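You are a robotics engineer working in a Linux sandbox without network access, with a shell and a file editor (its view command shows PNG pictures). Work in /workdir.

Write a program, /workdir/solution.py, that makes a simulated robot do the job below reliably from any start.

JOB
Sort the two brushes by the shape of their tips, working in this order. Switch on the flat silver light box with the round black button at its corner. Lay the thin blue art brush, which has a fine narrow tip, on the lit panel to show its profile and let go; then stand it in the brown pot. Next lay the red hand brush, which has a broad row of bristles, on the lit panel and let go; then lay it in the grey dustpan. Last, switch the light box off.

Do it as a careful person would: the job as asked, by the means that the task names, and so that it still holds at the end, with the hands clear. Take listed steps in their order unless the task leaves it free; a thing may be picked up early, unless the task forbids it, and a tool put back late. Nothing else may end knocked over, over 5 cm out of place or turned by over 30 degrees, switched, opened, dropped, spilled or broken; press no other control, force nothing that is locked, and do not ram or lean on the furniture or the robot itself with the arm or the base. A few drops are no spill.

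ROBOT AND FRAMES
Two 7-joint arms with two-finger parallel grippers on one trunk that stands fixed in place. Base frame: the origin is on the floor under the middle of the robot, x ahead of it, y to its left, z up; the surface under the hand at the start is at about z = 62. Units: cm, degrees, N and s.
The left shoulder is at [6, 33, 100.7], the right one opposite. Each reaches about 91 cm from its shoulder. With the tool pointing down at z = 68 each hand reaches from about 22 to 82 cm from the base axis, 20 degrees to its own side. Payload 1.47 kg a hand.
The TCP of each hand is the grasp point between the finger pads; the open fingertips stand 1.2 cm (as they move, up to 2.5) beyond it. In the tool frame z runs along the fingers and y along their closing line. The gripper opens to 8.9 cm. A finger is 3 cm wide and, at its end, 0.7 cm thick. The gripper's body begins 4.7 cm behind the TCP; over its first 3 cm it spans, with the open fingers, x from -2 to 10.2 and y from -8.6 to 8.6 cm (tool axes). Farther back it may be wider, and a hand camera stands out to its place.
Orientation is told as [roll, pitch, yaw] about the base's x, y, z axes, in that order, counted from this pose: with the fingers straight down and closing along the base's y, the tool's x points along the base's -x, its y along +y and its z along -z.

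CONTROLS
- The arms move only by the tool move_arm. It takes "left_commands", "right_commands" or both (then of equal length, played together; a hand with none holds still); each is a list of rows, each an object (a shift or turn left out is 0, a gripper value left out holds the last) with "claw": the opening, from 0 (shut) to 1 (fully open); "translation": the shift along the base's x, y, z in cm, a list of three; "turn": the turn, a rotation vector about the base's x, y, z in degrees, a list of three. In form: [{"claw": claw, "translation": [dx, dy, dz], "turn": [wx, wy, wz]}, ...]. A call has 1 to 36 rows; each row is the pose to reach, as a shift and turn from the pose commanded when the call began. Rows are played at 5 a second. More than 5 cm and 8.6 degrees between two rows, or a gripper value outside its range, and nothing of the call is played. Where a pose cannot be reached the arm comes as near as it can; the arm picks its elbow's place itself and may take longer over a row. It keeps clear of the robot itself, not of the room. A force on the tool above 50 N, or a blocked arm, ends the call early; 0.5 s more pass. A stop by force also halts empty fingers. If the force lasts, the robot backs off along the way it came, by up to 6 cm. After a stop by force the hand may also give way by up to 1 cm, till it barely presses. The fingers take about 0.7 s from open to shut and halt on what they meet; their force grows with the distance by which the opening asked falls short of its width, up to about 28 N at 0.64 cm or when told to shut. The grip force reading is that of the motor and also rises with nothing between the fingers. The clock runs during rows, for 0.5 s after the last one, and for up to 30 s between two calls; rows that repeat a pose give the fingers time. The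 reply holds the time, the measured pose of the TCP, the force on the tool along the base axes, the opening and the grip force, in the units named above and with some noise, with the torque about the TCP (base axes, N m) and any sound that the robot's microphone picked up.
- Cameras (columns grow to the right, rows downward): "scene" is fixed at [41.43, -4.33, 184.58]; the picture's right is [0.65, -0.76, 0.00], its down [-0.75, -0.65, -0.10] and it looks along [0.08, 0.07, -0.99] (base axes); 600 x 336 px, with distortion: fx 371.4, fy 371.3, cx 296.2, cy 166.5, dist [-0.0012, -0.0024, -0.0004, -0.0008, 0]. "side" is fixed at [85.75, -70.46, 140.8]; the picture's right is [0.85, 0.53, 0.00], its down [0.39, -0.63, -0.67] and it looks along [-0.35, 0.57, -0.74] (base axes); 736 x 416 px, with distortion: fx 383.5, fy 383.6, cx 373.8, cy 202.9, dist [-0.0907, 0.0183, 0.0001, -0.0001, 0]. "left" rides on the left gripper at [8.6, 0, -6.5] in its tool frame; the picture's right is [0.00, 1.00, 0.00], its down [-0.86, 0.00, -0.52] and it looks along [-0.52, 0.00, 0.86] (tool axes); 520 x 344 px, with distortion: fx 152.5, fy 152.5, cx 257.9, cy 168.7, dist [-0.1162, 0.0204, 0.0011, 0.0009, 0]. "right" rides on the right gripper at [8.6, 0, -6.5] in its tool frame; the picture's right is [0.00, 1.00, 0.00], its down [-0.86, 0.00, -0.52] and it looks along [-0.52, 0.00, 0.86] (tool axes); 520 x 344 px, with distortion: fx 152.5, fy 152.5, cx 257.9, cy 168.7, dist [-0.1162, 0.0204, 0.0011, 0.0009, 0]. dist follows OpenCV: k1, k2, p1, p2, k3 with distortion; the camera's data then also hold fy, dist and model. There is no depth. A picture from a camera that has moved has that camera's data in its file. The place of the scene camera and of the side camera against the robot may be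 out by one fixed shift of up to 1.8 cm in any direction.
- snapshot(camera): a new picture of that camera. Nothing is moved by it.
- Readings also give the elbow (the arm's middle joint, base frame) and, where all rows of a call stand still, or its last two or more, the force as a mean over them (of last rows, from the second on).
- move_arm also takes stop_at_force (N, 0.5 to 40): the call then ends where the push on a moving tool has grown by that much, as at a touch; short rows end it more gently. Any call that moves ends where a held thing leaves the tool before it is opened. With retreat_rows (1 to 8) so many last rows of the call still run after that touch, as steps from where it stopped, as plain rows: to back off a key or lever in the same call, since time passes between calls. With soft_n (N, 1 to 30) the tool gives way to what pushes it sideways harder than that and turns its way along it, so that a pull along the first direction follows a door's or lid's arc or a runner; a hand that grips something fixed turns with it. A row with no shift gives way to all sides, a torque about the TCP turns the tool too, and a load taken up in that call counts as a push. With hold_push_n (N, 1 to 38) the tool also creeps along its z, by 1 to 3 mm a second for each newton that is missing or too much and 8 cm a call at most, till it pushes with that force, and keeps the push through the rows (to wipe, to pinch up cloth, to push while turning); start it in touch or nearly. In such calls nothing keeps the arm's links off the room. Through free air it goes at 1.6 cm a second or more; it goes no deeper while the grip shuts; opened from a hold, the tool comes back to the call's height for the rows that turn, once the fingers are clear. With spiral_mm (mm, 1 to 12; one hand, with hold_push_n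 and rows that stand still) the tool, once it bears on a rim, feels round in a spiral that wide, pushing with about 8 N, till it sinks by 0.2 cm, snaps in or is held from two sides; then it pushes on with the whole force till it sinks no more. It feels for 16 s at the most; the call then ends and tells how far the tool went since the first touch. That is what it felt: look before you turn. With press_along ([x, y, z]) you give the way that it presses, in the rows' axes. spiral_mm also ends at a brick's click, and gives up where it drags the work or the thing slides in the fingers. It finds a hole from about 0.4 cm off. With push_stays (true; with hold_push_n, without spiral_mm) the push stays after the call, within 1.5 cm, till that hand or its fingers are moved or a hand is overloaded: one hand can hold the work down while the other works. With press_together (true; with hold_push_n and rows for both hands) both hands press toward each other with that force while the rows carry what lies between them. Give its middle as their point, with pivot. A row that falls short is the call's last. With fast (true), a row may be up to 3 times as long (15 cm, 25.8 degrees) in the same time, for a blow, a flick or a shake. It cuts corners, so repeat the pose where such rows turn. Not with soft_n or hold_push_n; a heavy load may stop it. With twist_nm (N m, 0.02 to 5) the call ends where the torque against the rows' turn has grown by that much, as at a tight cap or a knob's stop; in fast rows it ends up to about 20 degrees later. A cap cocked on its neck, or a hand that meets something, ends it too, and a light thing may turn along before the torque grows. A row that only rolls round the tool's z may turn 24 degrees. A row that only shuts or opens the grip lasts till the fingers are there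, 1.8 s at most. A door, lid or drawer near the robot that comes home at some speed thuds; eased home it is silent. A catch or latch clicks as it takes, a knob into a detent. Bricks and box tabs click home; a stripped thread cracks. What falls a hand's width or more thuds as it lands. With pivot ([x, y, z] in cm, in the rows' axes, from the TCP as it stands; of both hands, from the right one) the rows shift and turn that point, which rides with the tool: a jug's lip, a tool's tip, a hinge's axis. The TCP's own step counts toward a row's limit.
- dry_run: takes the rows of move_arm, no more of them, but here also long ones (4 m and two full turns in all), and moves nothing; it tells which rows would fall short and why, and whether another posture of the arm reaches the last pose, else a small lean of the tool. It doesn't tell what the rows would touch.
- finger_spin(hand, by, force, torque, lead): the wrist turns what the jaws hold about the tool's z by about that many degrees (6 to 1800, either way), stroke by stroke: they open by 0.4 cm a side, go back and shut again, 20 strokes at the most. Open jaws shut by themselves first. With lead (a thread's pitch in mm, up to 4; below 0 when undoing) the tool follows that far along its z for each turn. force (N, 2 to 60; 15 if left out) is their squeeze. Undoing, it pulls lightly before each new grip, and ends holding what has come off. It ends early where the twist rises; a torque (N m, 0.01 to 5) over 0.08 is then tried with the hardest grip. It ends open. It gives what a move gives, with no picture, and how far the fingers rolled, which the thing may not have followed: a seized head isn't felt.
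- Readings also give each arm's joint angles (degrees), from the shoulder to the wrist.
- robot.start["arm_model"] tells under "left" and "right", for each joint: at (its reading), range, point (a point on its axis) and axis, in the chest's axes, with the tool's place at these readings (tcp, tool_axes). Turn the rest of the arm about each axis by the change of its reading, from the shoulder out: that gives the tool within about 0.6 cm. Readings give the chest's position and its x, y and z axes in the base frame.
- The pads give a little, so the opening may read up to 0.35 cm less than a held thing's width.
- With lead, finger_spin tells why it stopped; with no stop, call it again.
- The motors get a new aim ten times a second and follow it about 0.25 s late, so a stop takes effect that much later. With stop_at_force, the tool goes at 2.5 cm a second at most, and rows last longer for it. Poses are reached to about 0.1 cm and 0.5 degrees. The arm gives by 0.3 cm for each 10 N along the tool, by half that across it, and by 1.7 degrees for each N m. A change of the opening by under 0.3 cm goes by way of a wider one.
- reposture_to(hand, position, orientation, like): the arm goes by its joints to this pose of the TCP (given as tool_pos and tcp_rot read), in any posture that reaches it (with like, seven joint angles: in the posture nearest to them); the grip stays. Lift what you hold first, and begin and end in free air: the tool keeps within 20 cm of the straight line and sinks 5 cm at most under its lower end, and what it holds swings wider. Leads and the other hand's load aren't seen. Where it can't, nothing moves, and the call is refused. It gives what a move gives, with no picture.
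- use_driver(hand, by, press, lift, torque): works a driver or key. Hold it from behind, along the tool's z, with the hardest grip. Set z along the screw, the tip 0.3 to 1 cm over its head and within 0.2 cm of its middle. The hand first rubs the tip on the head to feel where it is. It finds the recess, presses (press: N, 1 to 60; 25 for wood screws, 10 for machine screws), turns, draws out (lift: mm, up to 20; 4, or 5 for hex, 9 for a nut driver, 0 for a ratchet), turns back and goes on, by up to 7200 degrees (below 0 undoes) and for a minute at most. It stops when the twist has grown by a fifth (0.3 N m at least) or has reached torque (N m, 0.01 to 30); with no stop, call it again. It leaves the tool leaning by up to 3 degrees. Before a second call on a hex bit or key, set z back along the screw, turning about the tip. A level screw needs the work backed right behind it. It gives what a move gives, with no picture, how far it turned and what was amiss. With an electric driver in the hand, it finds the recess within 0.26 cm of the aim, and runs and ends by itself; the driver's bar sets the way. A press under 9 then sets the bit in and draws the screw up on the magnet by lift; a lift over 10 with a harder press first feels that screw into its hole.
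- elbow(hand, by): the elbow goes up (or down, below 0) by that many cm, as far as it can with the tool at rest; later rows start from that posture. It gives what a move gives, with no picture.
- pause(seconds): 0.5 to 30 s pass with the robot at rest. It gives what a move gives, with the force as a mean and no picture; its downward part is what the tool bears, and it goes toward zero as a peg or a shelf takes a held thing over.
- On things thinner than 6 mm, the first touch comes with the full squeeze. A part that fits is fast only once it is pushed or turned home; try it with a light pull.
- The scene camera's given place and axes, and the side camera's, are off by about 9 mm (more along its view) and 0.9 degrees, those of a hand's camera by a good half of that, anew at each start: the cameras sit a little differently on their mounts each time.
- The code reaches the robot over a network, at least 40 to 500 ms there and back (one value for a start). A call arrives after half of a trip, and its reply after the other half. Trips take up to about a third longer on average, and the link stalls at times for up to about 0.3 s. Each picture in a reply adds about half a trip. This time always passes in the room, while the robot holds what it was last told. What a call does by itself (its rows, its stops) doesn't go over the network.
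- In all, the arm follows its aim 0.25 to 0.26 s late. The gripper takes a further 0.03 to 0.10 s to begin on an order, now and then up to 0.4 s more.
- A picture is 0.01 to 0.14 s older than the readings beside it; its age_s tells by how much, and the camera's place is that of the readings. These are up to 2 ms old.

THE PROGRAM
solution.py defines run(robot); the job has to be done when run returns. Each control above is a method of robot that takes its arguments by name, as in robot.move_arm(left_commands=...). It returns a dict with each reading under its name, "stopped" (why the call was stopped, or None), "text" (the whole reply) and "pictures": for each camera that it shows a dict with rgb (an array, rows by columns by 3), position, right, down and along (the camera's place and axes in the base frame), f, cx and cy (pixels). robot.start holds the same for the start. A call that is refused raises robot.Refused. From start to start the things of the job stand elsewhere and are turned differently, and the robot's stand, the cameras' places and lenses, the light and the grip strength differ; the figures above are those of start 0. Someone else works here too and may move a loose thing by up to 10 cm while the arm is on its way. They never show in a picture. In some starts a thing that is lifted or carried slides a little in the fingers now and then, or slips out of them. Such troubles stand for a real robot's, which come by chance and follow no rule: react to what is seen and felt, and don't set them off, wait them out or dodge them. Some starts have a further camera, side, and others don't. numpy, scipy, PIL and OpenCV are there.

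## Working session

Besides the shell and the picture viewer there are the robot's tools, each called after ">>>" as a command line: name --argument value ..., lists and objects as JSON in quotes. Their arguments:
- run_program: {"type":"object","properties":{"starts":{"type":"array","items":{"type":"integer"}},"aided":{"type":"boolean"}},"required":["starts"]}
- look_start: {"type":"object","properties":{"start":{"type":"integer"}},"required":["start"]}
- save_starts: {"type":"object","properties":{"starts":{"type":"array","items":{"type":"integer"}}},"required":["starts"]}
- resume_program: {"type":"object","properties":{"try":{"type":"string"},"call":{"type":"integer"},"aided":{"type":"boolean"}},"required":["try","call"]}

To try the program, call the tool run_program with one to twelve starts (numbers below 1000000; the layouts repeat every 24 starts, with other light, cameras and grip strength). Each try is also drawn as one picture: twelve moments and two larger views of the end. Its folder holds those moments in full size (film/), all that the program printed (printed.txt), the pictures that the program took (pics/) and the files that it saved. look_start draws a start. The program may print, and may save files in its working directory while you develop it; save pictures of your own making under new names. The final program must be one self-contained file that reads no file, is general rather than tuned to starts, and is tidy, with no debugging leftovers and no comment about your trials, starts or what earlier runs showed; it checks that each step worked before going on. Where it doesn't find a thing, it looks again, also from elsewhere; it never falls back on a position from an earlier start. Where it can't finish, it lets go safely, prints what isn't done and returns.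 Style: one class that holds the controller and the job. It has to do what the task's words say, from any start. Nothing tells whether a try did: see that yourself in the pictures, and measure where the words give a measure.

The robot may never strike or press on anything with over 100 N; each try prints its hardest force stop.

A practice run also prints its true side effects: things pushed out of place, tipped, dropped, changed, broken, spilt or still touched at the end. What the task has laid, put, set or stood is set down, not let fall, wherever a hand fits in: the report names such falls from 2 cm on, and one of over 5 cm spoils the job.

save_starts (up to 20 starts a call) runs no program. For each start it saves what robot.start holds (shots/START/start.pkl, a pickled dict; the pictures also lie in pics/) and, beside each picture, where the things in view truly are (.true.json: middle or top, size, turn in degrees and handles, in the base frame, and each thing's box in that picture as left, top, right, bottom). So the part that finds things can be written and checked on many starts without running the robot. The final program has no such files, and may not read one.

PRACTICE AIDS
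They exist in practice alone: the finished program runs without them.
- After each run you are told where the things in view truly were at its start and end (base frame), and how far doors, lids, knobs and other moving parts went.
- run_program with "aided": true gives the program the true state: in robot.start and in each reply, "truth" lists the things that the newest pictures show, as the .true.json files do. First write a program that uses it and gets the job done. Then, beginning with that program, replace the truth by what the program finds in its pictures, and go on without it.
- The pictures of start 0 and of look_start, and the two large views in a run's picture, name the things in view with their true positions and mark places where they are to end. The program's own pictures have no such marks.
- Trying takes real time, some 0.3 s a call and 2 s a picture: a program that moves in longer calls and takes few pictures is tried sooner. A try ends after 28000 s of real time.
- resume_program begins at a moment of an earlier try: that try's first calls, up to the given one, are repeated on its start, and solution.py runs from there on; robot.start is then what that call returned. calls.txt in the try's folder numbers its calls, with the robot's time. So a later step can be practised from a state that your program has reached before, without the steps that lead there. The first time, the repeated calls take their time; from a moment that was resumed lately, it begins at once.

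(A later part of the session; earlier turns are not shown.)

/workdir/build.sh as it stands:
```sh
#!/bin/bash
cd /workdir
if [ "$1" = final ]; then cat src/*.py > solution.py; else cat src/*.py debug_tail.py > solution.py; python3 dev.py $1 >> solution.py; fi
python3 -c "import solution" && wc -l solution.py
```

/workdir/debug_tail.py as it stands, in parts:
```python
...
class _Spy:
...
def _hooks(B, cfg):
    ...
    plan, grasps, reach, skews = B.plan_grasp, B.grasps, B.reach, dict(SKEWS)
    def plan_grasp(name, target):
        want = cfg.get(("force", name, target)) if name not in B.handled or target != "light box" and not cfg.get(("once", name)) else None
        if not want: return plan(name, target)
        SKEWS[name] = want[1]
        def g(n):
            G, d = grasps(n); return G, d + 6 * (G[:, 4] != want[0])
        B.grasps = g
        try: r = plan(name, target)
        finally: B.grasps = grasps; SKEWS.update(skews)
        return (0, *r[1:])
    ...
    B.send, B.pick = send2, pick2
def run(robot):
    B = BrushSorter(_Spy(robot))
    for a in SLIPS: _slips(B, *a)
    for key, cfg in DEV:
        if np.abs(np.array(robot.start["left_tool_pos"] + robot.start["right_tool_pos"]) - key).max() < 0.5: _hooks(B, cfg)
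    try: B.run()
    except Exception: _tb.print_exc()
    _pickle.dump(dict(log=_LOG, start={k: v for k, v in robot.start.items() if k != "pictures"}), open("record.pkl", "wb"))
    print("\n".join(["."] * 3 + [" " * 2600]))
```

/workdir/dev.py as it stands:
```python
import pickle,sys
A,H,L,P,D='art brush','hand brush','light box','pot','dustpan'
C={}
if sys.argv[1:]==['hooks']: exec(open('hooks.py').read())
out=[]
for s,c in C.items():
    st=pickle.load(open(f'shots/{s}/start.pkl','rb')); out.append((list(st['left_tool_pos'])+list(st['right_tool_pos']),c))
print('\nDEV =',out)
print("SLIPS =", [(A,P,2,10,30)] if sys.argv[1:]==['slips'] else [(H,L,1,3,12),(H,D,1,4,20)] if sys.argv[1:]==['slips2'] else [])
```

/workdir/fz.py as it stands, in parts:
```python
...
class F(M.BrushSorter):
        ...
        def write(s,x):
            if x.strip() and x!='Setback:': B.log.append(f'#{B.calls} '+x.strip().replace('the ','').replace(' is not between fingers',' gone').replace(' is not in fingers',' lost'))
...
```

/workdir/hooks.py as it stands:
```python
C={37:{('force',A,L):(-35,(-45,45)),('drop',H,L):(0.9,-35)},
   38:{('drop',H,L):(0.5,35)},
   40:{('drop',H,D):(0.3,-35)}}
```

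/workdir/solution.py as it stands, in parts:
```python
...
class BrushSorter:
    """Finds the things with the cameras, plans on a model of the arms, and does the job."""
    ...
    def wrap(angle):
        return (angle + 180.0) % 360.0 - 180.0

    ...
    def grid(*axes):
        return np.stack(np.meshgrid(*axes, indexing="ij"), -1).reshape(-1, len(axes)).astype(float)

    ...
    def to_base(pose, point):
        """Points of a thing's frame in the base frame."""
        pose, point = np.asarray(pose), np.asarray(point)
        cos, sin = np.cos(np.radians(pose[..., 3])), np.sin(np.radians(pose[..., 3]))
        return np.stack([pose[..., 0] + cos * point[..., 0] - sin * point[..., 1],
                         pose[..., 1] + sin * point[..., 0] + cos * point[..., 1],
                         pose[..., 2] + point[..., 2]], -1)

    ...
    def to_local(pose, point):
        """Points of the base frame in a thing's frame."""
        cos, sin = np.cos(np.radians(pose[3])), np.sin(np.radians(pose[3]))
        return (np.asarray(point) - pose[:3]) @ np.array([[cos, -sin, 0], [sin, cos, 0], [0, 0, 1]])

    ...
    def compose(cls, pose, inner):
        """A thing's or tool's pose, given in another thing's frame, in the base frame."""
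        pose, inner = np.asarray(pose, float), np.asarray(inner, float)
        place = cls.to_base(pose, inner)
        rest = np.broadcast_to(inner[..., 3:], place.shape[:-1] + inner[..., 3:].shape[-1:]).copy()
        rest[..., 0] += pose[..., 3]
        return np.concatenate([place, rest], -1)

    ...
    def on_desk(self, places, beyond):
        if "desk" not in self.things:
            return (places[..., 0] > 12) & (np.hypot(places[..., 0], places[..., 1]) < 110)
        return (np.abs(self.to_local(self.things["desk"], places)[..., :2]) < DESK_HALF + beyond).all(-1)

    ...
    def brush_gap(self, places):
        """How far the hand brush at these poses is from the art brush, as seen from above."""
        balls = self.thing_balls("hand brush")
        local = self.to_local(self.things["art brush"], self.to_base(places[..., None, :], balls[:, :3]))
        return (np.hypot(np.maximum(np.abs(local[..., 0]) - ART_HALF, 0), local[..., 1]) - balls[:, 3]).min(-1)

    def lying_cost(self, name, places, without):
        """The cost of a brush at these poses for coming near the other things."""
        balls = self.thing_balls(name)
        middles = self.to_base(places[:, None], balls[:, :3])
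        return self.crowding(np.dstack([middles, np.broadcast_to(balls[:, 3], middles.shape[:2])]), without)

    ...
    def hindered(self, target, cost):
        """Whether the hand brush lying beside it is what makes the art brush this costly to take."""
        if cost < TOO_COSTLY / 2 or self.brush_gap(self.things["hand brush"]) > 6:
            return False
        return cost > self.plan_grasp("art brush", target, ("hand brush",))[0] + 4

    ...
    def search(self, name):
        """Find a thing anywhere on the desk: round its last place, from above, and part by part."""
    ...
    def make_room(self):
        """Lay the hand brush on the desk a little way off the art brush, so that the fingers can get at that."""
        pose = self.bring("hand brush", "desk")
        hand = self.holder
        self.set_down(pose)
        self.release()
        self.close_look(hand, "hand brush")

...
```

```bash
cd /workdir; python3 - <<'E'
s=open('debug_tail.py').read()
s=s.replace('''def run(robot):
    B = BrushSorter(_Spy(robot))
''','''def _crowd(B):
    lay, places = B.lay, B.places; S = dict(done=False); rng = np.random.default_rng()
    def lay2(name, target):
        if not S["done"]:
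            S["done"] = True; B.search("art brush"); A, H = B.things["art brush"], B.things["hand brush"]
            P = B.compose(A, B.grid(np.arange(-14, 15, 1.), np.arange(-8, 8.1, 0.5), 0, np.arange(0, 360, 10)))
            P = P[np.abs(B.wrap(P[:, 3] - H[3])) < 50]
            def gap(xs, half):
                l = B.to_local(A, B.to_base(P[:, None], B.grid(xs, 0, 0))); return np.hypot(np.maximum(np.abs(l[..., 0]) - half, 0), l[..., 1]).min(1)
            head, handle = np.arange(0, 13.1, 1.), np.arange(-13, -1, 1.)
            ok = (gap(head, 11.3) > 3.4) & ((gap(head, 2) < 4.5) | (gap(handle, 4) < 3))
            ok &= B.on_desk(B.to_base(P[:, None], [[-4, 0, 0], [14, 0, 0]]), -3.5).all(1) & (B.lying_cost("hand brush", P, ("hand brush", "art brush")) < 0.7)
            if ok.any():
                P = P[ok][rng.integers(ok.sum())][None]; print("CROWD", A, P[0], B.to_local(A, P[0, :3]))
                B.places = lambda n, t: (P, np.zeros(1)) if t == "desk" else places(n, t)
                try: B.make_room()
                finally: B.places = places
                B.handled.discard("hand brush"); print("CROWDED gap", B.brush_gap(B.things["hand brush"]).round(1))
                B.doubt["art brush"] = np.inf
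        lay(name, target)
    B.lay = lay2
def run(robot):
    B = BrushSorter(_Spy(robot))
    if CROWD: _crowd(B)
''').replace('def plan_grasp(name, target):','def plan_grasp(name, target, *more):').replace('return plan(name, target)','return plan(name, target, *more)')
open('debug_tail.py','w').write(s)
open('dev.py','a').write('print("CROWD =", sys.argv[1:]==["crowd"])\n')
E
./build.sh crowd; tail -3 solution.py
cat > fin.sh <<'E'
#!/bin/bash
# key lines of a batch
for d in runs/$1_*; do echo "== ${d#runs/}"; awk '/^#/{n=$1} /^CROWD|hindered.*True|Setback|Not done|Trace|job is done/{print "  "n" "substr($0,1,120)} /plan_grasp..art brush., .light/{sub(/.*float64/,"");gsub(/ +/," ");print "     "n" "substr($0,1,5)" "substr($0,index($0,")")+2,60)}' $d/printed.txt | uniq; done
E
chmod +x fin.sh
```

```text
1579 solution.py
DEV = []
SLIPS = []
CROWD = True
```

>>> run_program --starts '[147,0,2,5,10,12,15,19]' --aided true

```text
start 147: the program ran to its end; ended at 337 s after 127 calls; force stops 0; side effects: none; picture: runs/039_start147/film.png
truly, at the start (base frame, cm): light box power button middle [58.0, -6.5, 64.2], slid to -0.0 (shut 0.0, open 0.2); art brush middle [40.5, 13.6, 62.5], turned -95.0 degrees; light box top top [72.9, 10.0, 64.2], turned -90.0 degrees; brush water pot middle [53.4, 47.0, 66.2], turned 163.0 degrees; hand brush middle [46.0, 3.1, 65.9], turned -90.0 degrees; dustpan middle [62.4, -27.8, 65.2], turned 0.0 degrees
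truly, at the end (base frame, cm): light box power button middle [58.0, -6.5, 64.2], slid to -0.0 (shut 0.0, open 0.2); art brush middle [55.3, 50.2, 71.8], turned 60.0 degrees; light box top top [72.9, 10.0, 64.2], turned -90.0 degrees; brush water pot middle [53.4, 47.0, 66.2], turned 163.0 degrees; hand brush middle [67.4, -24.0, 66.3], turned -109.0 degrees; dustpan middle [62.4, -27.8, 65.2], turned 0.0 degrees
truly, parts that move: light box power button slides from 0 (shut) to 2 (open) mm: -0 at the start, -0 to 1.4 on the way, -0 at the end; top plan chest drawer slides from 0 (shut) to 613 (open) mm: 0 at the start, 0 to 0 on the way, 0 at the end; second plan chest drawer slides from 0 (shut) to 613 (open) mm: 0 at the start, 0 to 0 on the way, 0 at the end; third plan chest drawer slides from 0 (shut) to 613 (open) mm: 0 at the start, 0 to 0 on the way, 0 at the end; desk lamp switch slides from 0 (shut) to 2 (open) mm: -0 at the start, -0 to -0 on the way, -0 at the end; fourth plan chest drawer slides from 0 (shut) to 613 (open) mm: 0 at the start, 0 to 0 on the way, 0 at the end

start 0: the program ran to its end; ended at 184 s after 62 calls; force stops 0; side effects: none; picture: runs/039_start0/film.png
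truly, at the start (base frame, cm): light box power button middle [53.0, -6.5, 64.2], slid to -0.0 (shut 0.0, open 0.2); art brush middle [46.4, 25.3, 62.5], turned 81.0 degrees; light box top top [67.9, 10.0, 64.2], turned -90.0 degrees; brush water pot middle [38.5, 52.8, 66.2], turned -123.0 degrees; hand brush middle [41.0, 3.1, 65.9], turned -90.0 degrees; dustpan middle [58.5, -30.3, 65.2], turned -13.0 degrees; light box middle [67.0, 10.0, 63.1], turned -90.0 degrees; paper blending stump middle [61.0, 43.0, 62.7], turned -90.0 degrees
truly, at the end (base frame, cm): light box power button middle [53.0, -6.5, 64.2], slid to -0.0 (shut 0.0, open 0.2); art brush middle [46.4, 25.3, 62.5], turned 81.0 degrees; light box top top [67.9, 10.0, 64.2], turned -90.0 degrees; brush water pot middle [38.5, 52.8, 66.2], turned -123.0 degrees; hand brush middle [43.4, 26.6, 65.9], turned -100.0 degrees; dustpan middle [58.5, -30.3, 65.2], turned -13.0 degrees
truly, parts that move: light box power button slides from 0 (shut) to 2 (open) mm: -0 at the start, -0 to 1.4 on the way, -0 at the end; top plan chest drawer slides from 0 (shut) to 613 (open) mm: 0 at the start, 0 to 0 on the way, 0 at the end; second plan chest drawer slides from 0 (shut) to 613 (open) mm: 0 at the start, 0 to 0 on the way, 0 at the end; third plan chest drawer slides from 0 (shut) to 613 (open) mm: 0 at the start, 0 to 0 on the way, 0 at the end; desk lamp switch slides from 0 (shut) to 2 (open) mm: -0 at the start, -0 to -0 on the way, -0 at the end

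start 2: the program ran to its end; ended at 333 s after 129 calls; force stops 0; side effects: none; picture: runs/039_start2/film.png
truly, at the start (base frame, cm): light box power button middle [63.0, -16.5, 64.2], slid to -0.0 (shut 0.0, open 0.2); art brush middle [51.3, 19.8, 62.5], turned 71.0 degrees; light box top top [77.9, 0.0, 64.2], turned -90.0 degrees; brush water pot middle [57.9, 43.4, 66.2], turned 119.0 degrees; hand brush middle [51.0, -6.9, 65.9], turned -90.0 degrees; dustpan middle [60.9, -41.8, 65.2], turned -7.0 degrees; paper blending stump middle [71.0, 33.0, 62.7], turned -90.0 degrees; desk lamp middle [85.5, 30.0, 84.8], turned -65.0 degrees; light box middle [77.0, 0.0, 63.1], turned -90.0 degrees
truly, at the end (base frame, cm): light box power button middle [63.0, -16.5, 64.2], slid to -0.0 (shut 0.0, open 0.2); art brush middle [59.2, 46.9, 71.8], turned 69.0 degrees; light box top top [77.9, 0.0, 64.2], turned -90.0 degrees; brush water pot middle [57.9, 43.4, 66.2], turned 119.0 degrees; hand brush middle [66.9, -38.3, 66.3], turned -117.0 degrees; dustpan middle [60.9, -41.8, 65.2], turned -7.0 degrees
truly, parts that move: light box power button slides from 0 (shut) to 2 (open) mm: -0 at the start, -0 to 1.2 on the way, -0 at the end; top plan chest drawer slides from 0 (shut) to 613 (open) mm: 0 at the start, 0 to 0 on the way, 0 at the end; second plan chest drawer slides from 0 (shut) to 613 (open) mm: 0 at the start, 0 to 0 on the way, 0 at the end; third plan chest drawer slides from 0 (shut) to 613 (open) mm: 0 at the start, 0 to 0 on the way, 0 at the end; desk lamp switch slides from 0 (shut) to 2 (open) mm: -0 at the start, -0 to -0 on the way, -0 at the end

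start 5: the program ran to its end; ended at 311 s after 125 calls; force stops 0; side effects: none; picture: runs/039_start5/film.png
truly, at the start (base frame, cm): light box power button middle [58.0, -6.5, 64.2], slid to -0.0 (shut 0.0, open 0.2); art brush middle [39.4, 19.4, 62.5], turned -84.0 degrees; light box top top [72.9, 10.0, 64.2], turned -90.0 degrees; brush water pot middle [42.5, 41.5, 66.2], turned -96.0 degrees; hand brush middle [45.9, -12.1, 65.9], turned 112.0 degrees; dustpan middle [76.8, -31.7, 65.2], turned 174.0 degrees; light box middle [72.0, 10.0, 63.1], turned -90.0 degrees
truly, at the end (base frame, cm): light box power button middle [58.0, -6.5, 64.2], slid to -0.0 (shut 0.0, open 0.2); art brush middle [42.9, 45.2, 71.8], turned 84.0 degrees; light box top top [72.9, 10.0, 64.2], turned -90.0 degrees; brush water pot middle [42.5, 41.5, 66.2], turned -96.0 degrees; hand brush middle [69.8, -34.2, 66.3], turned 54.0 degrees; dustpan middle [76.8, -31.7, 65.2], turned 174.0 degrees; cotton rag middle [38.5, -66.4, 80.3], its own corners [[26.5, -55.3, 80.3], [27.0, -76.9, 80.4], [48.9, -76.6, 80.3], [48.5, -55.1, 80.5]], 100% lying open
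truly, parts that move: light box power button slides from 0 (shut) to 2 (open) mm: -0 at the start, -0 to 1.3 on the way, -0 at the end; top plan chest drawer slides from 0 (shut) to 613 (open) mm: 0 at the start, 0 to 0 on the way, 0 at the end; second plan chest drawer slides from 0 (shut) to 613 (open) mm: 0 at the start, 0 to 0 on the way, 0 at the end; third plan chest drawer slides from 0 (shut) to 613 (open) mm: 0 at the start, 0 to 0 on the way, 0 at the end; desk lamp switch slides from 0 (shut) to 2 (open) mm: -0 at the start, -0 to -0 on the way, -0 at the end; fourth plan chest drawer slides from 0 (shut) to 613 (open) mm: 0 at the start, 0 to 0 on the way, 0 at the end

start 10: the program ran to its end; ended at 315 s after 119 calls; force stops 0; side effects: none; picture: runs/039_start10/film.png
truly, at the start (base frame, cm): art brush middle [40.6, 29.9, 62.5], turned -87.0 degrees; light box top top [72.9, 10.0, 64.2], turned -90.0 degrees; brush water pot middle [41.9, 52.7, 66.2], turned 157.0 degrees; hand brush middle [46.0, 3.1, 65.9], turned -90.0 degrees; dustpan middle [64.2, -27.0, 65.2], turned 0.0 degrees; paper blending stump middle [66.0, 43.0, 62.7], turned -90.0 degrees
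truly, at the end (base frame, cm): light box power button middle [58.0, -6.5, 64.2], slid to -0.0 (shut 0.0, open 0.2); art brush middle [42.2, 56.4, 71.9], turned 88.0 degrees; light box top top [72.9, 10.0, 64.2], turned -90.0 degrees; brush water pot middle [41.9, 52.7, 66.2], turned 157.0 degrees; hand brush middle [69.0, -23.2, 66.3], turned -110.0 degrees; dustpan middle [64.2, -27.0, 65.2], turned 0.0 degrees
truly, parts that move: top plan chest drawer slides from 0 (shut) to 613 (open) mm: 0 at the start, 0 to 0 on the way, 0 at the end; second plan chest drawer slides from 0 (shut) to 613 (open) mm: 0 at the start, 0 to 0 on the way, 0 at the end; light box power button slides from 0 (shut) to 2 (open) mm: -0 at the start, -0 to 1.4 on the way, -0 at the end; third plan chest drawer slides from 0 (shut) to 613 (open) mm: 0 at the start, 0 to 0 on the way, 0 at the end; desk lamp switch slides from 0 (shut) to 2 (open) mm: -0 at the start, -0 to -0 on the way, -0 at the end; fourth plan chest drawer slides from 0 (shut) to 613 (open) mm: 0 at the start, 0 to 0 on the way, 0 at the end

start 12: the program ran to its end; ended at 326 s after 120 calls; force stops 0; side effects: none; picture: runs/039_start12/film.png
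truly, at the start (base frame, cm): light box power button middle [58.0, -16.5, 64.2], slid to -0.0 (shut 0.0, open 0.2); art brush middle [41.5, 6.3, 62.5], turned -93.0 degrees; light box top top [72.9, 0.0, 64.2], turned -90.0 degrees; brush water pot middle [48.2, 19.1, 66.2], turned 80.0 degrees; hand brush middle [46.0, -6.9, 65.9], turned -90.0 degrees; dustpan middle [67.2, -40.9, 65.2], turned 0.0 degrees
truly, at the end (base frame, cm): light box power button middle [58.0, -16.5, 64.2], slid to -0.0 (shut 0.0, open 0.2); art brush middle [51.7, 20.2, 71.9], turned 14.0 degrees; light box top top [72.9, 0.0, 64.2], turned -90.0 degrees; brush water pot middle [48.2, 19.1, 66.2], turned 80.0 degrees; hand brush middle [71.8, -37.0, 66.3], turned -110.0 degrees; dustpan middle [67.2, -40.9, 65.2], turned 0.0 degrees
truly, parts that move: light box power button slides from 0 (shut) to 2 (open) mm: -0 at the start, -0 to 1.4 on the way, -0 at the end; top plan chest drawer slides from 0 (shut) to 613 (open) mm: 0 at the start, 0 to 0 on the way, 0 at the end; second plan chest drawer slides from 0 (shut) to 613 (open) mm: 0 at the start, 0 to 0 on the way, 0 at the end; third plan chest drawer slides from 0 (shut) to 613 (open) mm: 0 at the start, 0 to 0 on the way, 0 at the end; desk lamp switch slides from 0 (shut) to 2 (open) mm: -0 at the start, -0 to -0 on the way, -0 at the end; fourth plan chest drawer slides from 0 (shut) to 613 (open) mm: 0 at the start, 0 to 0 on the way, 0 at the end

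start 15: the program ran to its end; ended at 286 s after 103 calls; force stops 0; side effects: none; picture: runs/039_start15/film.png
truly, at the start (base frame, cm): light box power button middle [32.9, -49.1, 64.2], slid to -0.0 (shut 0.0, open 0.2); art brush middle [37.8, -15.8, 62.5], turned -129.0 degrees; light box top top [55.1, -48.0, 64.2], turned -135.0 degrees; brush water pot middle [69.9, -6.9, 66.2], turned 50.0 degrees; hand brush middle [31.2, -33.9, 65.9], turned -135.0 degrees; dustpan middle [33.4, -80.6, 65.2], turned -50.0 degrees; cotton rag middle [-23.3, -77.7, 80.3], its own corners [[-23.9, -61.4, 80.3], [-38.8, -77.0, 80.4], [-23.1, -92.3, 80.3], [-8.2, -76.8, 80.5]], 100% lying open
truly, at the end (base frame, cm): light box power button middle [32.9, -49.1, 64.2], slid to -0.0 (shut 0.0, open 0.2); art brush middle [73.5, -5.7, 71.9], turned 20.0 degrees; light box top top [55.1, -48.0, 64.2], turned -135.0 degrees; brush water pot middle [69.9, -6.9, 66.2], turned 50.0 degrees; hand brush middle [39.8, -82.0, 66.3], turned -161.0 degrees; dustpan middle [33.4, -80.6, 65.2], turned -50.0 degrees
truly, parts that move: light box power button slides from 0 (shut) to 2 (open) mm: -0 at the start, -0 to 1.5 on the way, -0 at the end; top plan chest drawer slides from 0 (shut) to 613 (open) mm: 0 at the start, 0 to 0 on the way, 0 at the end; second plan chest drawer slides from 0 (shut) to 613 (open) mm: 0 at the start, 0 to 0 on the way, 0 at the end; third plan chest drawer slides from 0 (shut) to 613 (open) mm: 0 at the start, 0 to 0 on the way, 0 at the end; desk lamp switch slides from 0 (shut) to 2 (open) mm: -0 at the start, -0 to -0 on the way, -0 at the end

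start 19: the program ran to its end; ended at 346 s after 120 calls; force stops 0; side effects: none; picture: runs/039_start19/film.png
truly, at the start (base frame, cm): light box power button middle [58.0, -11.5, 64.2], slid to -0.0 (shut 0.0, open 0.2); art brush middle [38.4, 9.2, 62.5], turned -85.0 degrees; light box top top [72.9, 5.0, 64.2], turned -90.0 degrees; brush water pot middle [52.1, 45.0, 66.2], turned 29.0 degrees; hand brush middle [46.0, -1.9, 65.9], turned -90.0 degrees; dustpan middle [78.8, -34.6, 65.2], turned 166.0 degrees; light box middle [72.0, 5.0, 63.1], turned -90.0 degrees; paper blending stump middle [66.0, 38.0, 62.7], turned -90.0 degrees; desk lamp middle [80.5, 35.0, 84.8], turned -65.0 degrees; top plan chest drawer middle [65.5, 2.0, 53.2], slid to 0.0 (shut 0.0, open 61.3)
truly, at the end (base frame, cm): light box power button middle [58.0, -11.5, 64.2], slid to -0.0 (shut 0.0, open 0.2); art brush middle [53.6, 48.4, 71.9], turned 66.0 degrees; light box top top [72.9, 5.0, 64.2], turned -90.0 degrees; brush water pot middle [52.1, 45.0, 66.2], turned 29.0 degrees; hand brush middle [73.4, -30.0, 66.3], turned -73.0 degrees; dustpan middle [78.8, -34.6, 65.2], turned 166.0 degrees
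truly, parts that move: light box power button slides from 0 (shut) to 2 (open) mm: -0 at the start, -0 to 1.3 on the way, -0 at the end; top plan chest drawer slides from 0 (shut) to 613 (open) mm: 0 at the start, 0 to 0 on the way, 0 at the end; second plan chest drawer slides from 0 (shut) to 613 (open) mm: 0 at the start, 0 to 0 on the way, 0 at the end; third plan chest drawer slides from 0 (shut) to 613 (open) mm: 0 at the start, 0 to 0 on the way, 0 at the end; desk lamp switch slides from 0 (shut) to 2 (open) mm: -0 at the start, -0 to -0 on the way, -0 at the end
```

```bash
cd /workdir && ls && cat build.sh && cat fin.sh sb.sh && ./fin.sh 039 | head -80
```

```text
bak
bd.py
build.sh
debug_tail.py
dev.py
dm.py
ds.py
e1.txt
e2.sh
e2.txt
eb.py
ec.py
ed.py
ef.py
eg.py
eg1.txt
eg2.txt
eh.py
es.py
ev.py
f.txt
f0.txt
f1.txt
f2.txt
fin.sh
fs.sh
fz.py
fz.sh
fz1.txt
hooks.py
kin.py
layouts.pkl
levels.pkl
lg.py
m.py
mm.py
mont.py
mv.sh
pics
probe_base.py
res0.pkl
res16.pkl
rp.py
runs
sb.sh
shots
sl.sh
solution.py
src
start0
starts.pkl
t1.py
t10.py
t11.py
t12.py
t13.py
t14.py
t15.py
t16.py
t17.py
t18.py
t19.py
t2.py
t20.py
t21.py
t22.py
t23.py
t24.py
t25.py
t26.py
t27.py
t28.py
t29.py
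t3.py
t30.py
t31.py
t32.py
t33.py
t4.py
t5.py
t6.py
t7.py
t8.py
t9.py
tab.py
tp.py
tv.py
tvs.py
v
vis.py
#!/bin/bash
cd /workdir
if [ "$1" = final ]; then cat src/*.py > solution.py; else cat src/*.py debug_tail.py > solution.py; python3 dev.py $1 >> solution.py; fi
python3 -c "import solution" && wc -l solution.py
#!/bin/bash
# key lines of a batch
for d in runs/$1_*; do echo "== ${d#runs/}"; awk '/^#/{n=$1} /^CROWD|hindered.*True|Setback|Not done|Trace|job is done/{print "  "n" "substr($0,1,120)} /plan_grasp..art brush., .light/{sub(/.*float64/,"");gsub(/ +/," ");print "     "n" "substr($0,1,5)" "substr($0,index($0,")")+2,60)}' $d/printed.txt | uniq; done
for d in runs/$1_*; do echo "${d#runs/}: $(awk '/^#/{n=$1} /Setback|Not done|job is done|Trace/{print n" "$0}' $d/printed.txt | sed 's/Setback: //' | uniq -c -f1 | tr -s ' ' | cut -c1-110 | tr '\n' ';')"; done
== 039_start0
  #21 CROWD [46.7 26.1 62.  80.3] [ 43.3  26.6  62.  260.3] [-0.   3.5  0. ]
  #33 CROWDED gap 1.4
  #37    hindered ['light box'] -> True  (3.0s)
  #37 Setback: no way to take the hand brush
  #39    hindered ['light box'] -> True  (3.0s)
  #39 Setback: no way to take the hand brush
  #41    hindered ['light box'] -> True  (3.0s)
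  #41 Setback: no way to take the hand brush
  #43    hindered ['light box'] -> True  (2.8s)
  #43 Setback: no way to take the hand brush
  #45    hindered ['light box'] -> True  (3.0s)
  #45 Setback: no way to take the hand brush
  #47    hindered ['light box'] -> True  (2.9s)
  #47 Setback: no way to take the hand brush
  #49    hindered ['light box'] -> True  (3.0s)
  #49 Setback: no way to take the hand brush
  #51    hindered ['light box'] -> True  (2.9s)
  #51 Setback: no way to take the hand brush
  #53    hindered ['light box'] -> True  (2.9s)
  #53 Setback: no way to take the hand brush
  #55    hindered ['light box'] -> True  (2.9s)
  #55 Setback: no way to take the hand brush
  #62 Not done: lay the art brush on the lit panel; stand the art brush in the pot; lay the hand brush on the lit panel; lay t
== 039_start10
  #21 CROWD [ 40.8  29.7  62.  272.8] [ 45.2  31.9  62.  272.8] [-2.   4.5  0. ]
  #33 CROWDED gap 2.8
  #37    hindered ['light box'] -> True  (3.0s)
  #119 The job is done.
== 039_start12
  #19 CROWD [ 41.6   5.9  62.  268.2] [ 47.2  -7.3  62.  288.2] [13.  6.  0.]
  #33 CROWDED gap 0.5
  #37    hindered ['light box'] -> True  (4.0s)
  #45 Setback: the hand brush is not in the fingers
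  #120 The job is done.
== 039_start147
  #20 CROWD [ 40.4  13.2  62.  265.7] [ 45.8   5.8  62.  295.7] [7. 6. 0.]
  #32 CROWDED gap -0.8
  #43    hindered ['light box'] -> True  (3.8s)
  #127 The job is done.
== 039_start15
  #19 CROWD [ 37.2 -15.8  62.  232.4] [ 34.6 -29.   62.  262.4] [12.  6.  0.]
  #25 Setback: the hand brush is not between the fingers
  #103 The job is done.
== 039_start19
  #19 CROWD [ 38.5   9.1  62.  276.1] [ 42.8   6.5  62.  286.1] [3. 4. 0.]
  #31 CROWDED gap 0.6
  #35    hindered ['light box'] -> True  (3.8s)
  #120 The job is done.
== 039_start2
  #22 CROWD [51.3 19.8 62.  70.6] [ 54.5   4.9  62.  280.6] [-13.  -8.   0.]
  #37 CROWDED gap 0.1
  #42    hindered ['light box'] -> True  (3.2s)
  #61 Setback: the art brush is not between the fingers
  #129 The job is done.
== 039_start5
  #25 CROWD [ 39.3  18.8  62.  276.3] [ 46.   22.6  62.  426.3] [-3.  7.  0.]
  #37 CROWDED gap -0.6
  #41    hindered ['light box'] -> True  (3.7s)
  #125 The job is done.
```

```bash
cd /workdir && cat src/60_job.py
```

```text
    # ------------------------------------------------------------------ looking about

    def survey(self):
        """Find the light box, the desk, the lamp and the things to sort."""
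        for turn in (0, 40, -80):
            for hand in HANDS if turn else ():
                self.shift(hand, self.pose(hand) + [0, 0, 0, turn, 0])
            pictures = {camera: self.snapshot(camera) for camera in CAMERAS}
            for hand in HANDS:
                self.calibrate(hand, [pictures[hand]])
            views = [self.make_view(camera, pictures[camera]) for camera in CAMERAS]
            if self.notice(views, "light box"):
                break
        else:
            raise RuntimeError("the light box was not found")
        self.things["desk"], self.doubt["desk"] = self.fit_desk(views), 0.0
        for name in MOVABLE:
            self.notice(views, name, any_form=False)
        for inward in (24, 8):
            for hand in HANDS:
                self.straighten(hand)
                self.travel(hand, self.rest_pose(hand, inward, 14))
            views = [self.look(camera) for camera in CAMERAS]
            if self.find_lamp(views):
                break
        for name in MOVABLE:
            self.notice(views, name, least_share=0.97, any_form=False)
        for name in MOVABLE:
            self.locate(name)

    def overlook(self, place):
        """Pictures of a place on the desk from a free hand above it or, with no place, of the whole desk."""
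        if place is None:
            for hand in HANDS:
                self.rest(hand)
            return [self.look(camera) for camera in CAMERAS]
        poses = np.array([[*(place[:2] - back * self.heading(yaw)[:2]), DESK_Z + height, yaw, tilt]
                          for back, height, tilt in ((4, 22, 0), (4, 27, 0), (12, 22, 20))
                          for yaw in range(0, 360, 30)])
        cost, pose, hand = min([(*self.easiest(hand, poses), hand) for hand in HANDS], key=lambda plan: plan[0])
        if cost > TOO_COSTLY:
            return []
        self.reach(hand, pose, FULL_OPENING)
        return [self.look(hand)]

    def search(self, name):
        """Find a thing anywhere on the desk: round its last place, from above, and part by part."""
        last = [self.things[name]] if name in self.things else []
        parts = self.to_base(self.things["desk"], self.grid([-16, 12], [-30, 0, 30], 0))
        for place in [*last, None, *parts]:
            self.doubt[name] = np.inf
            if not self.notice(self.overlook(place), name):
                continue
            if self.doubt[name] < (2.0 if name == "light box" else 1.2):
                return
            self.doubt[name] = np.inf
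            if self.notice(self.overlook(self.things[name]), name, 13):
                return
        raise RuntimeError(f"the {name} was not found")

    def locate(self, name, doubt=99.0):
        """Search for a thing, with empty hands, unless its place is known this well."""
        if self.doubt.get(name, np.inf) > doubt:
            self.lay_aside()
            self.search(name)

    def overlooked(self, name):
        """Whether a thing has been found again just where a close look missed it."""
        return self.near(self.things[name], self.missed, 1.5, 8)

    def glance(self, hand, name):
        """Take a picture from a hand at work on a thing, and note what stands round that."""
        view = self.look(hand)
        for other in MOVABLE:
            if other != name and other not in self.handled:
                self.notice([view], other, 12, 0.97, any_form=False)
        return view

    def close_look(self, hand, name):
        """Find a thing afresh from a hand near it; returns the picture."""
        view = self.glance(hand, name)
        self.doubt[name] = np.inf
        if not self.notice([view], name, 13, 0.25 if name == "dustpan" else 0.45):
            self.missed = self.things[name]
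            self.shunned[hand].append((self.pose(hand), 4))
            raise RuntimeError(f"the {name} is no longer where it was")
        return view

    def glow(self, view):
        """How bright the panel looks, beside the desk and in itself."""
        points = PANEL_MIDDLE + self.grid(np.linspace(-10, 10, 15), np.linspace(-16, 16, 21), 0)
        level, tone, seen = self.sample(view, self.to_base(self.things["light box"], points), "level", "tone", "seen")
        if seen.mean() < 0.1:
            raise RuntimeError("the panel is out of sight")
        return np.median((tone.mean(1) + level / 250)[seen > 0.9])

    def panel_has_moved(self, view):
        """Whether the picture shows the lit panel to be off its known place."""
        shifts = self.grid(np.arange(-10, 11), np.arange(-10, 11), 0, [-15, 0, 15])
        poses = self.compose(self.things["light box"], shifts + [PANEL_MIDDLE[0], 0, 0, 0])
        score, share = self.agreement(view, self.shapes["lit panel"][-1], poses)
        fit = score / np.maximum(share, 0.4)
        return fit.max() > fit[np.abs(shifts).max(1) <= 2].max() + 0.15

    def between_fingers(self, hand, name):
        """Whether a brush still lies where the open fingers have come down."""
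        if self.overlooked(name):
            return True
        expected, view = self.things[name], self.look(hand)
        least_score, *_, parts = self.shapes[self.form[name]]
        poses = self.compose(expected, self.grid([-1, 0, 1], np.linspace(-0.8, 0.8, 9), 0, np.linspace(-3, 3, 5)))
        score, share = self.agreement(view, parts, poses)
        there = (score > (least_score - 0.07) * share).any()
        if there and name == "art brush":
            poses, fits = self.art_brush_fits(view, poses[score.argmax()])
            there = any(self.near(pose, expected, 1.5, 10) for pose in poses[fits > fits.max() - 0.05])
        if not there:
            self.missed = expected
        return there

    def lies_within(self, name, target):
        """Whether a brush, as last seen, lies on the panel or in the dustpan."""
        brush, place = self.things[name], self.things[target]
        local = np.append(self.to_local(place, brush[:3]), brush[3] - place[3])
        if target == "dustpan":
            return (np.abs(local[:3] - PAN_MIDDLE) < 8).all()
        return self.panel_margin(name, local) > -0.5

    def out_of_balance(self, hand):
        """Whether the wrist feels the hand brush to be held far from where it should be."""
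        across = self.heading(self.pose(hand)[3] - self.grasp[3] + 90)
        lever = 100 * across @ self.readings[hand + "_torque"] / HAND_WEIGHT
        return abs(HAND_BALANCE - lever - self.grasp[0]) > 4.5

    # ------------------------------------------------------------------ the job

    def switch(self, on):
        """Press the button with shut fingers, and see that the panel changes as wanted."""
        def presses():
            button = self.to_base(self.things["light box"], BUTTON)
            return self.backed_off(self.grid(*button, np.arange(0, 360, 15), 0), self.finger_reach(0))

        if self.shining == on:
            return
        self.locate("light box")
        plans = []
        for hand in HANDS:
            cost = self.pose_cost(hand, presses(), 0, ["light box"]) + self.detour(hand, self.pose(hand), presses())
            cost += 0.01 * np.abs(self.wrap(presses()[:, 3] - self.things["light box"][3] - 40))
            plans.append((cost.min(), hand, cost.argmin()))
        _, hand, best = min(plans)
        self.reach(hand, self.backed_off(presses()[best], HOVER + 6), 0)
        view = self.glance(hand, "light box")
        expected = self.to_base(self.things["light box"], BUTTON)
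        button = self.match(view, "button", expected, 5.0)
        if not button or button[1] < 0.6:
            self.doubt["light box"] = np.inf
            raise RuntimeError("the button was not found")
        self.things["light box"][:2] += button[0][:2] - expected[:2]
        before, press = self.glow(view), presses()[best]
        self.shift(hand, self.backed_off(press, 3))
        self.creep(hand, self.backed_off(press, -0.7), 5.0)
        self.withdraw(hand, self.backed_off(press, HOVER + 6))
        change = self.glow(self.look(hand)) - before
        if abs(change) > 0.2:
            self.shining = change > 0
        if self.shining != on:
            raise RuntimeError("the light box did not switch")

    def approach(self, name, target):
        """Bring a hand above a brush in a way that suits the target; returns the hand, its grasp and its skew."""
        for slack in (1.5, 2.0, 3.0, 3.0):
            cost, hand, grasp, skew = self.plan_grasp(name, target)
            if name == "art brush" and self.hindered(target, cost):
                self.make_room()
                cost, hand, grasp, skew = self.plan_grasp(name, target)
            if cost > 2 * TOO_COSTLY:
                self.doubt[name] = np.inf
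                raise RuntimeError(f"no way to take the {name}")
            form, planned = self.form[name], self.taking_pose(name, grasp, skew)
            self.reach(hand, self.backed_off(planned, HOVER), self.jaws(name, skew))
            self.close_look(hand, name)
            if self.form[name] == form and self.near(self.taking_pose(name, grasp, skew), planned, slack, 8):
                return hand, grasp, skew
        raise RuntimeError(f"the {name} was not seen to lie still")

    def grip(self, name, target):
        """Shut the fingers on a brush where it lies; tells whether they were in line with it."""
        hand, grasp, skew = self.approach(name, target)
        pose = self.taking_pose(name, grasp, skew)
        self.shunned[hand].append((self.pose(hand), 1.5))  # till it has worked
        self.shift(hand, self.backed_off(pose, HOVER - 3))
        self.creep(hand, pose - [0, 0, 0.3 * (name == "art brush" and not skew), 0, 0], 2.5)
        if self.pose(hand)[2] > pose[2] + 0.6 or not self.between_fingers(hand, name):
            self.doubt[name] = np.inf
            raise RuntimeError(f"the {name} is not between the fingers")
        self.set_jaws(hand, 0, 2)
        self.holder, self.held, self.grasp = hand, name, grasp
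        self.handled.add(name)
        if self.empty():
            self.release()
            self.doubt[name] = np.inf
            raise RuntimeError(f"the fingers have missed the {name}")
        self.shunned[hand].pop()
        return not skew

    def pick(self, name, target):
        """Take a brush up; one that lies badly for the target is first laid anew, or turned where it lies."""
        self.locate(name)
        self.locate("hand brush")
        self.locate(target, 2.0)
        if self.form[name] == "standing brush":
            raise RuntimeError(f"the {name} stands in the pot before its time")
        if target == HOME[name] and self.lies_badly(name):
            self.lay(name, "light box")
        if not self.grip(name, target):
            self.release()
            self.grip(name, target)
        hand, pose = self.holder, self.pose(self.holder)
        self.withdraw(hand, pose + [0, 0, 4, 0, 0])
        if name == "hand brush" and self.out_of_balance(hand):
            self.set_down(pose)
            self.release()
            self.doubt[name] = np.inf
            raise RuntimeError(f"the {name} was taken by its end")

    def bring(self, name, target):
        """Carry a brush to just above the target; returns the tool pose at which to set it down."""
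        if self.held not in (None, name):
            self.make_room()
        self.locate(target)
        if not self.held:
            self.pick(name, target)
        hand = self.holder
        for _ in range(4):
            cost, pose = self.plan_ending(target)
            if cost > 2 * TOO_COSTLY:
                raise RuntimeError(f"no way to bring the {name} to the {target}")
            planned = self.things[target]
            outlook = hover = pose + [0, 0, POT_HEIGHT + 3 if target == "pot" else 8, 0, 0]
            if target == "pot":  # from straight above, it is out of the camera's sight
                steps = [(-back, aside, 0, 0, hover[4] - less)
                         for back, less in ((12, 0), (7, 15), (2, 30)) for aside in (0, -7, 7)]
                outlook = self.easiest(hand, self.compose(hover, steps))[1]
            self.reach(hand, outlook)
            if target != HOME[name] or self.form[name] == "brush on its back":  # its bristles blind the camera
                return pose
            if not self.overlooked(target):
                self.close_look(hand, target)
            if self.near(self.things[target], planned, 1.5, 5):
                change = np.append(self.things[target][:3] - planned[:3], [0, 0])
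                self.shift(hand, hover + change - [0, 0, 1, 0, 0])
                return pose + change
        raise RuntimeError(f"the {target} was not seen to stand still")

    def set_down(self, pose):
        """Lower the held brush until it is borne; returns how far above the given pose that was."""
        hand = self.holder
        if not self.creep(hand, pose - [0, 0, 0.6, 0, 0], 2.0):
            self.creep(hand, pose - [0, 0, 1.8, 0, 0], 2.0)
        elif self.pose(hand)[2] > pose[2] + 0.8:
            self.creep(hand, pose, 4.0)  # levels a brush that hangs askew
        return self.pose(hand)[2] - pose[2]

    def release(self):
        hand = self.holder
        self.set_jaws(hand, self.jaws(self.let_go()), 3)
        self.withdraw(hand, self.backed_off(self.pose(hand), HOVER))

    def make_room(self):
        """Lay the hand brush on the desk a little way off the art brush, so that the fingers can get at that."""
        pose = self.bring("hand brush", "desk")
        hand = self.holder
        self.set_down(pose)
        self.release()
        self.close_look(hand, "hand brush")

    def start_afresh(self, target):
        """After a bad fit at the target, lay the brush back on the panel so as to take it anew."""
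        name = self.held
        self.withdraw(self.holder)
        self.lay(name, "light box")
        self.doubt[target] = np.inf
        raise RuntimeError(f"the {name} did not go into the {target}")

    def lay(self, name, target):
        """Lay a brush on the panel or in the dustpan, let go, and see that it lies there."""
        pose = self.bring(name, target)
        hand = self.holder
        if self.set_down(pose) > 2.0 and target == "dustpan":
            self.start_afresh(target)
        self.release()
        view = self.close_look(hand, name)
        if target == "dustpan":
            self.notice([view], target, 12)
        elif self.panel_has_moved(view):
            self.search(target)
        if not self.lies_within(name, target):
            raise RuntimeError(f"the {name} does not lie well within the {target}")

    def stand(self, name, target):
        """Stand the art brush in the pot, tip up, let go, and see that it stands there."""
        if not self.held:
            self.locate(name)
            if self.form[name] == "standing brush":
                return
        pose = self.bring(name, target)
        hand = self.holder
        if self.set_down(pose) > 5.0:
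            self.start_afresh(target)
        pot = self.spot(self.look(hand), target, target, 6, 0.5)
        if not pot or not self.near(pot[0], self.things[target], 3.2):
            raise RuntimeError(f"the {name} has come down beside the {target}")
        self.release()
        self.close_look(hand, name)
        if self.form[name] != "standing brush":
            raise RuntimeError(f"the {name} does not stand in the {target}")

    def lay_aside(self):
        """Put a brush that is still held down on the panel."""
        if self.held:
            self.lay(self.held, "light box")

    def put_down(self):
        """Lower a brush that is still held onto whatever lies under the hand, and let go."""
        if self.held:
            pose = self.pose(self.holder)
            self.creep(self.holder, [*pose[:2], DESK_Z + self.grasp[2] - 1, *pose[3:]], 2.0)
            self.release()

    def persist(self, step, *arguments):
        """Try a step several times, from clear poses; tells whether it came off."""
        for _ in range(10):
            try:
                for hand in HANDS:
                    self.withdraw(hand)
                step(*arguments)
                return True
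            except (RuntimeError, ValueError, self.robot.Refused) as trouble:
                print("Setback:", trouble)
        return False

    def run(self):
        """Do the steps in their order; whatever comes of them, end with empty hands at rest."""
        steps = [("find the things", self.survey),
                 ("switch the light box on", self.switch, True),
                 ("lay the art brush on the lit panel", self.lay, "art brush", "light box"),
                 ("stand the art brush in the pot", self.stand, "art brush", "pot"),
                 ("lay the hand brush on the lit panel", self.lay, "hand brush", "light box"),
                 ("lay the hand brush in the dustpan", self.lay, "hand brush", "dustpan"),
                 ("switch the light box off", self.switch, False)]
        while steps and self.persist(*steps[0][1:]):
            steps.pop(0)
        if "desk" in self.things:
            if not self.persist(self.lay_aside):
                self.persist(self.put_down)
            if len(steps) > 1 and self.shining and self.persist(*steps[-1][1:]):
                steps.pop()
            for hand in HANDS:
                self.persist(self.rest, hand)
        print("Not done: " + "; ".join(step[0] for step in steps) if steps else "The job is done.")


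def run(robot):
    BrushSorter(robot).run()
```

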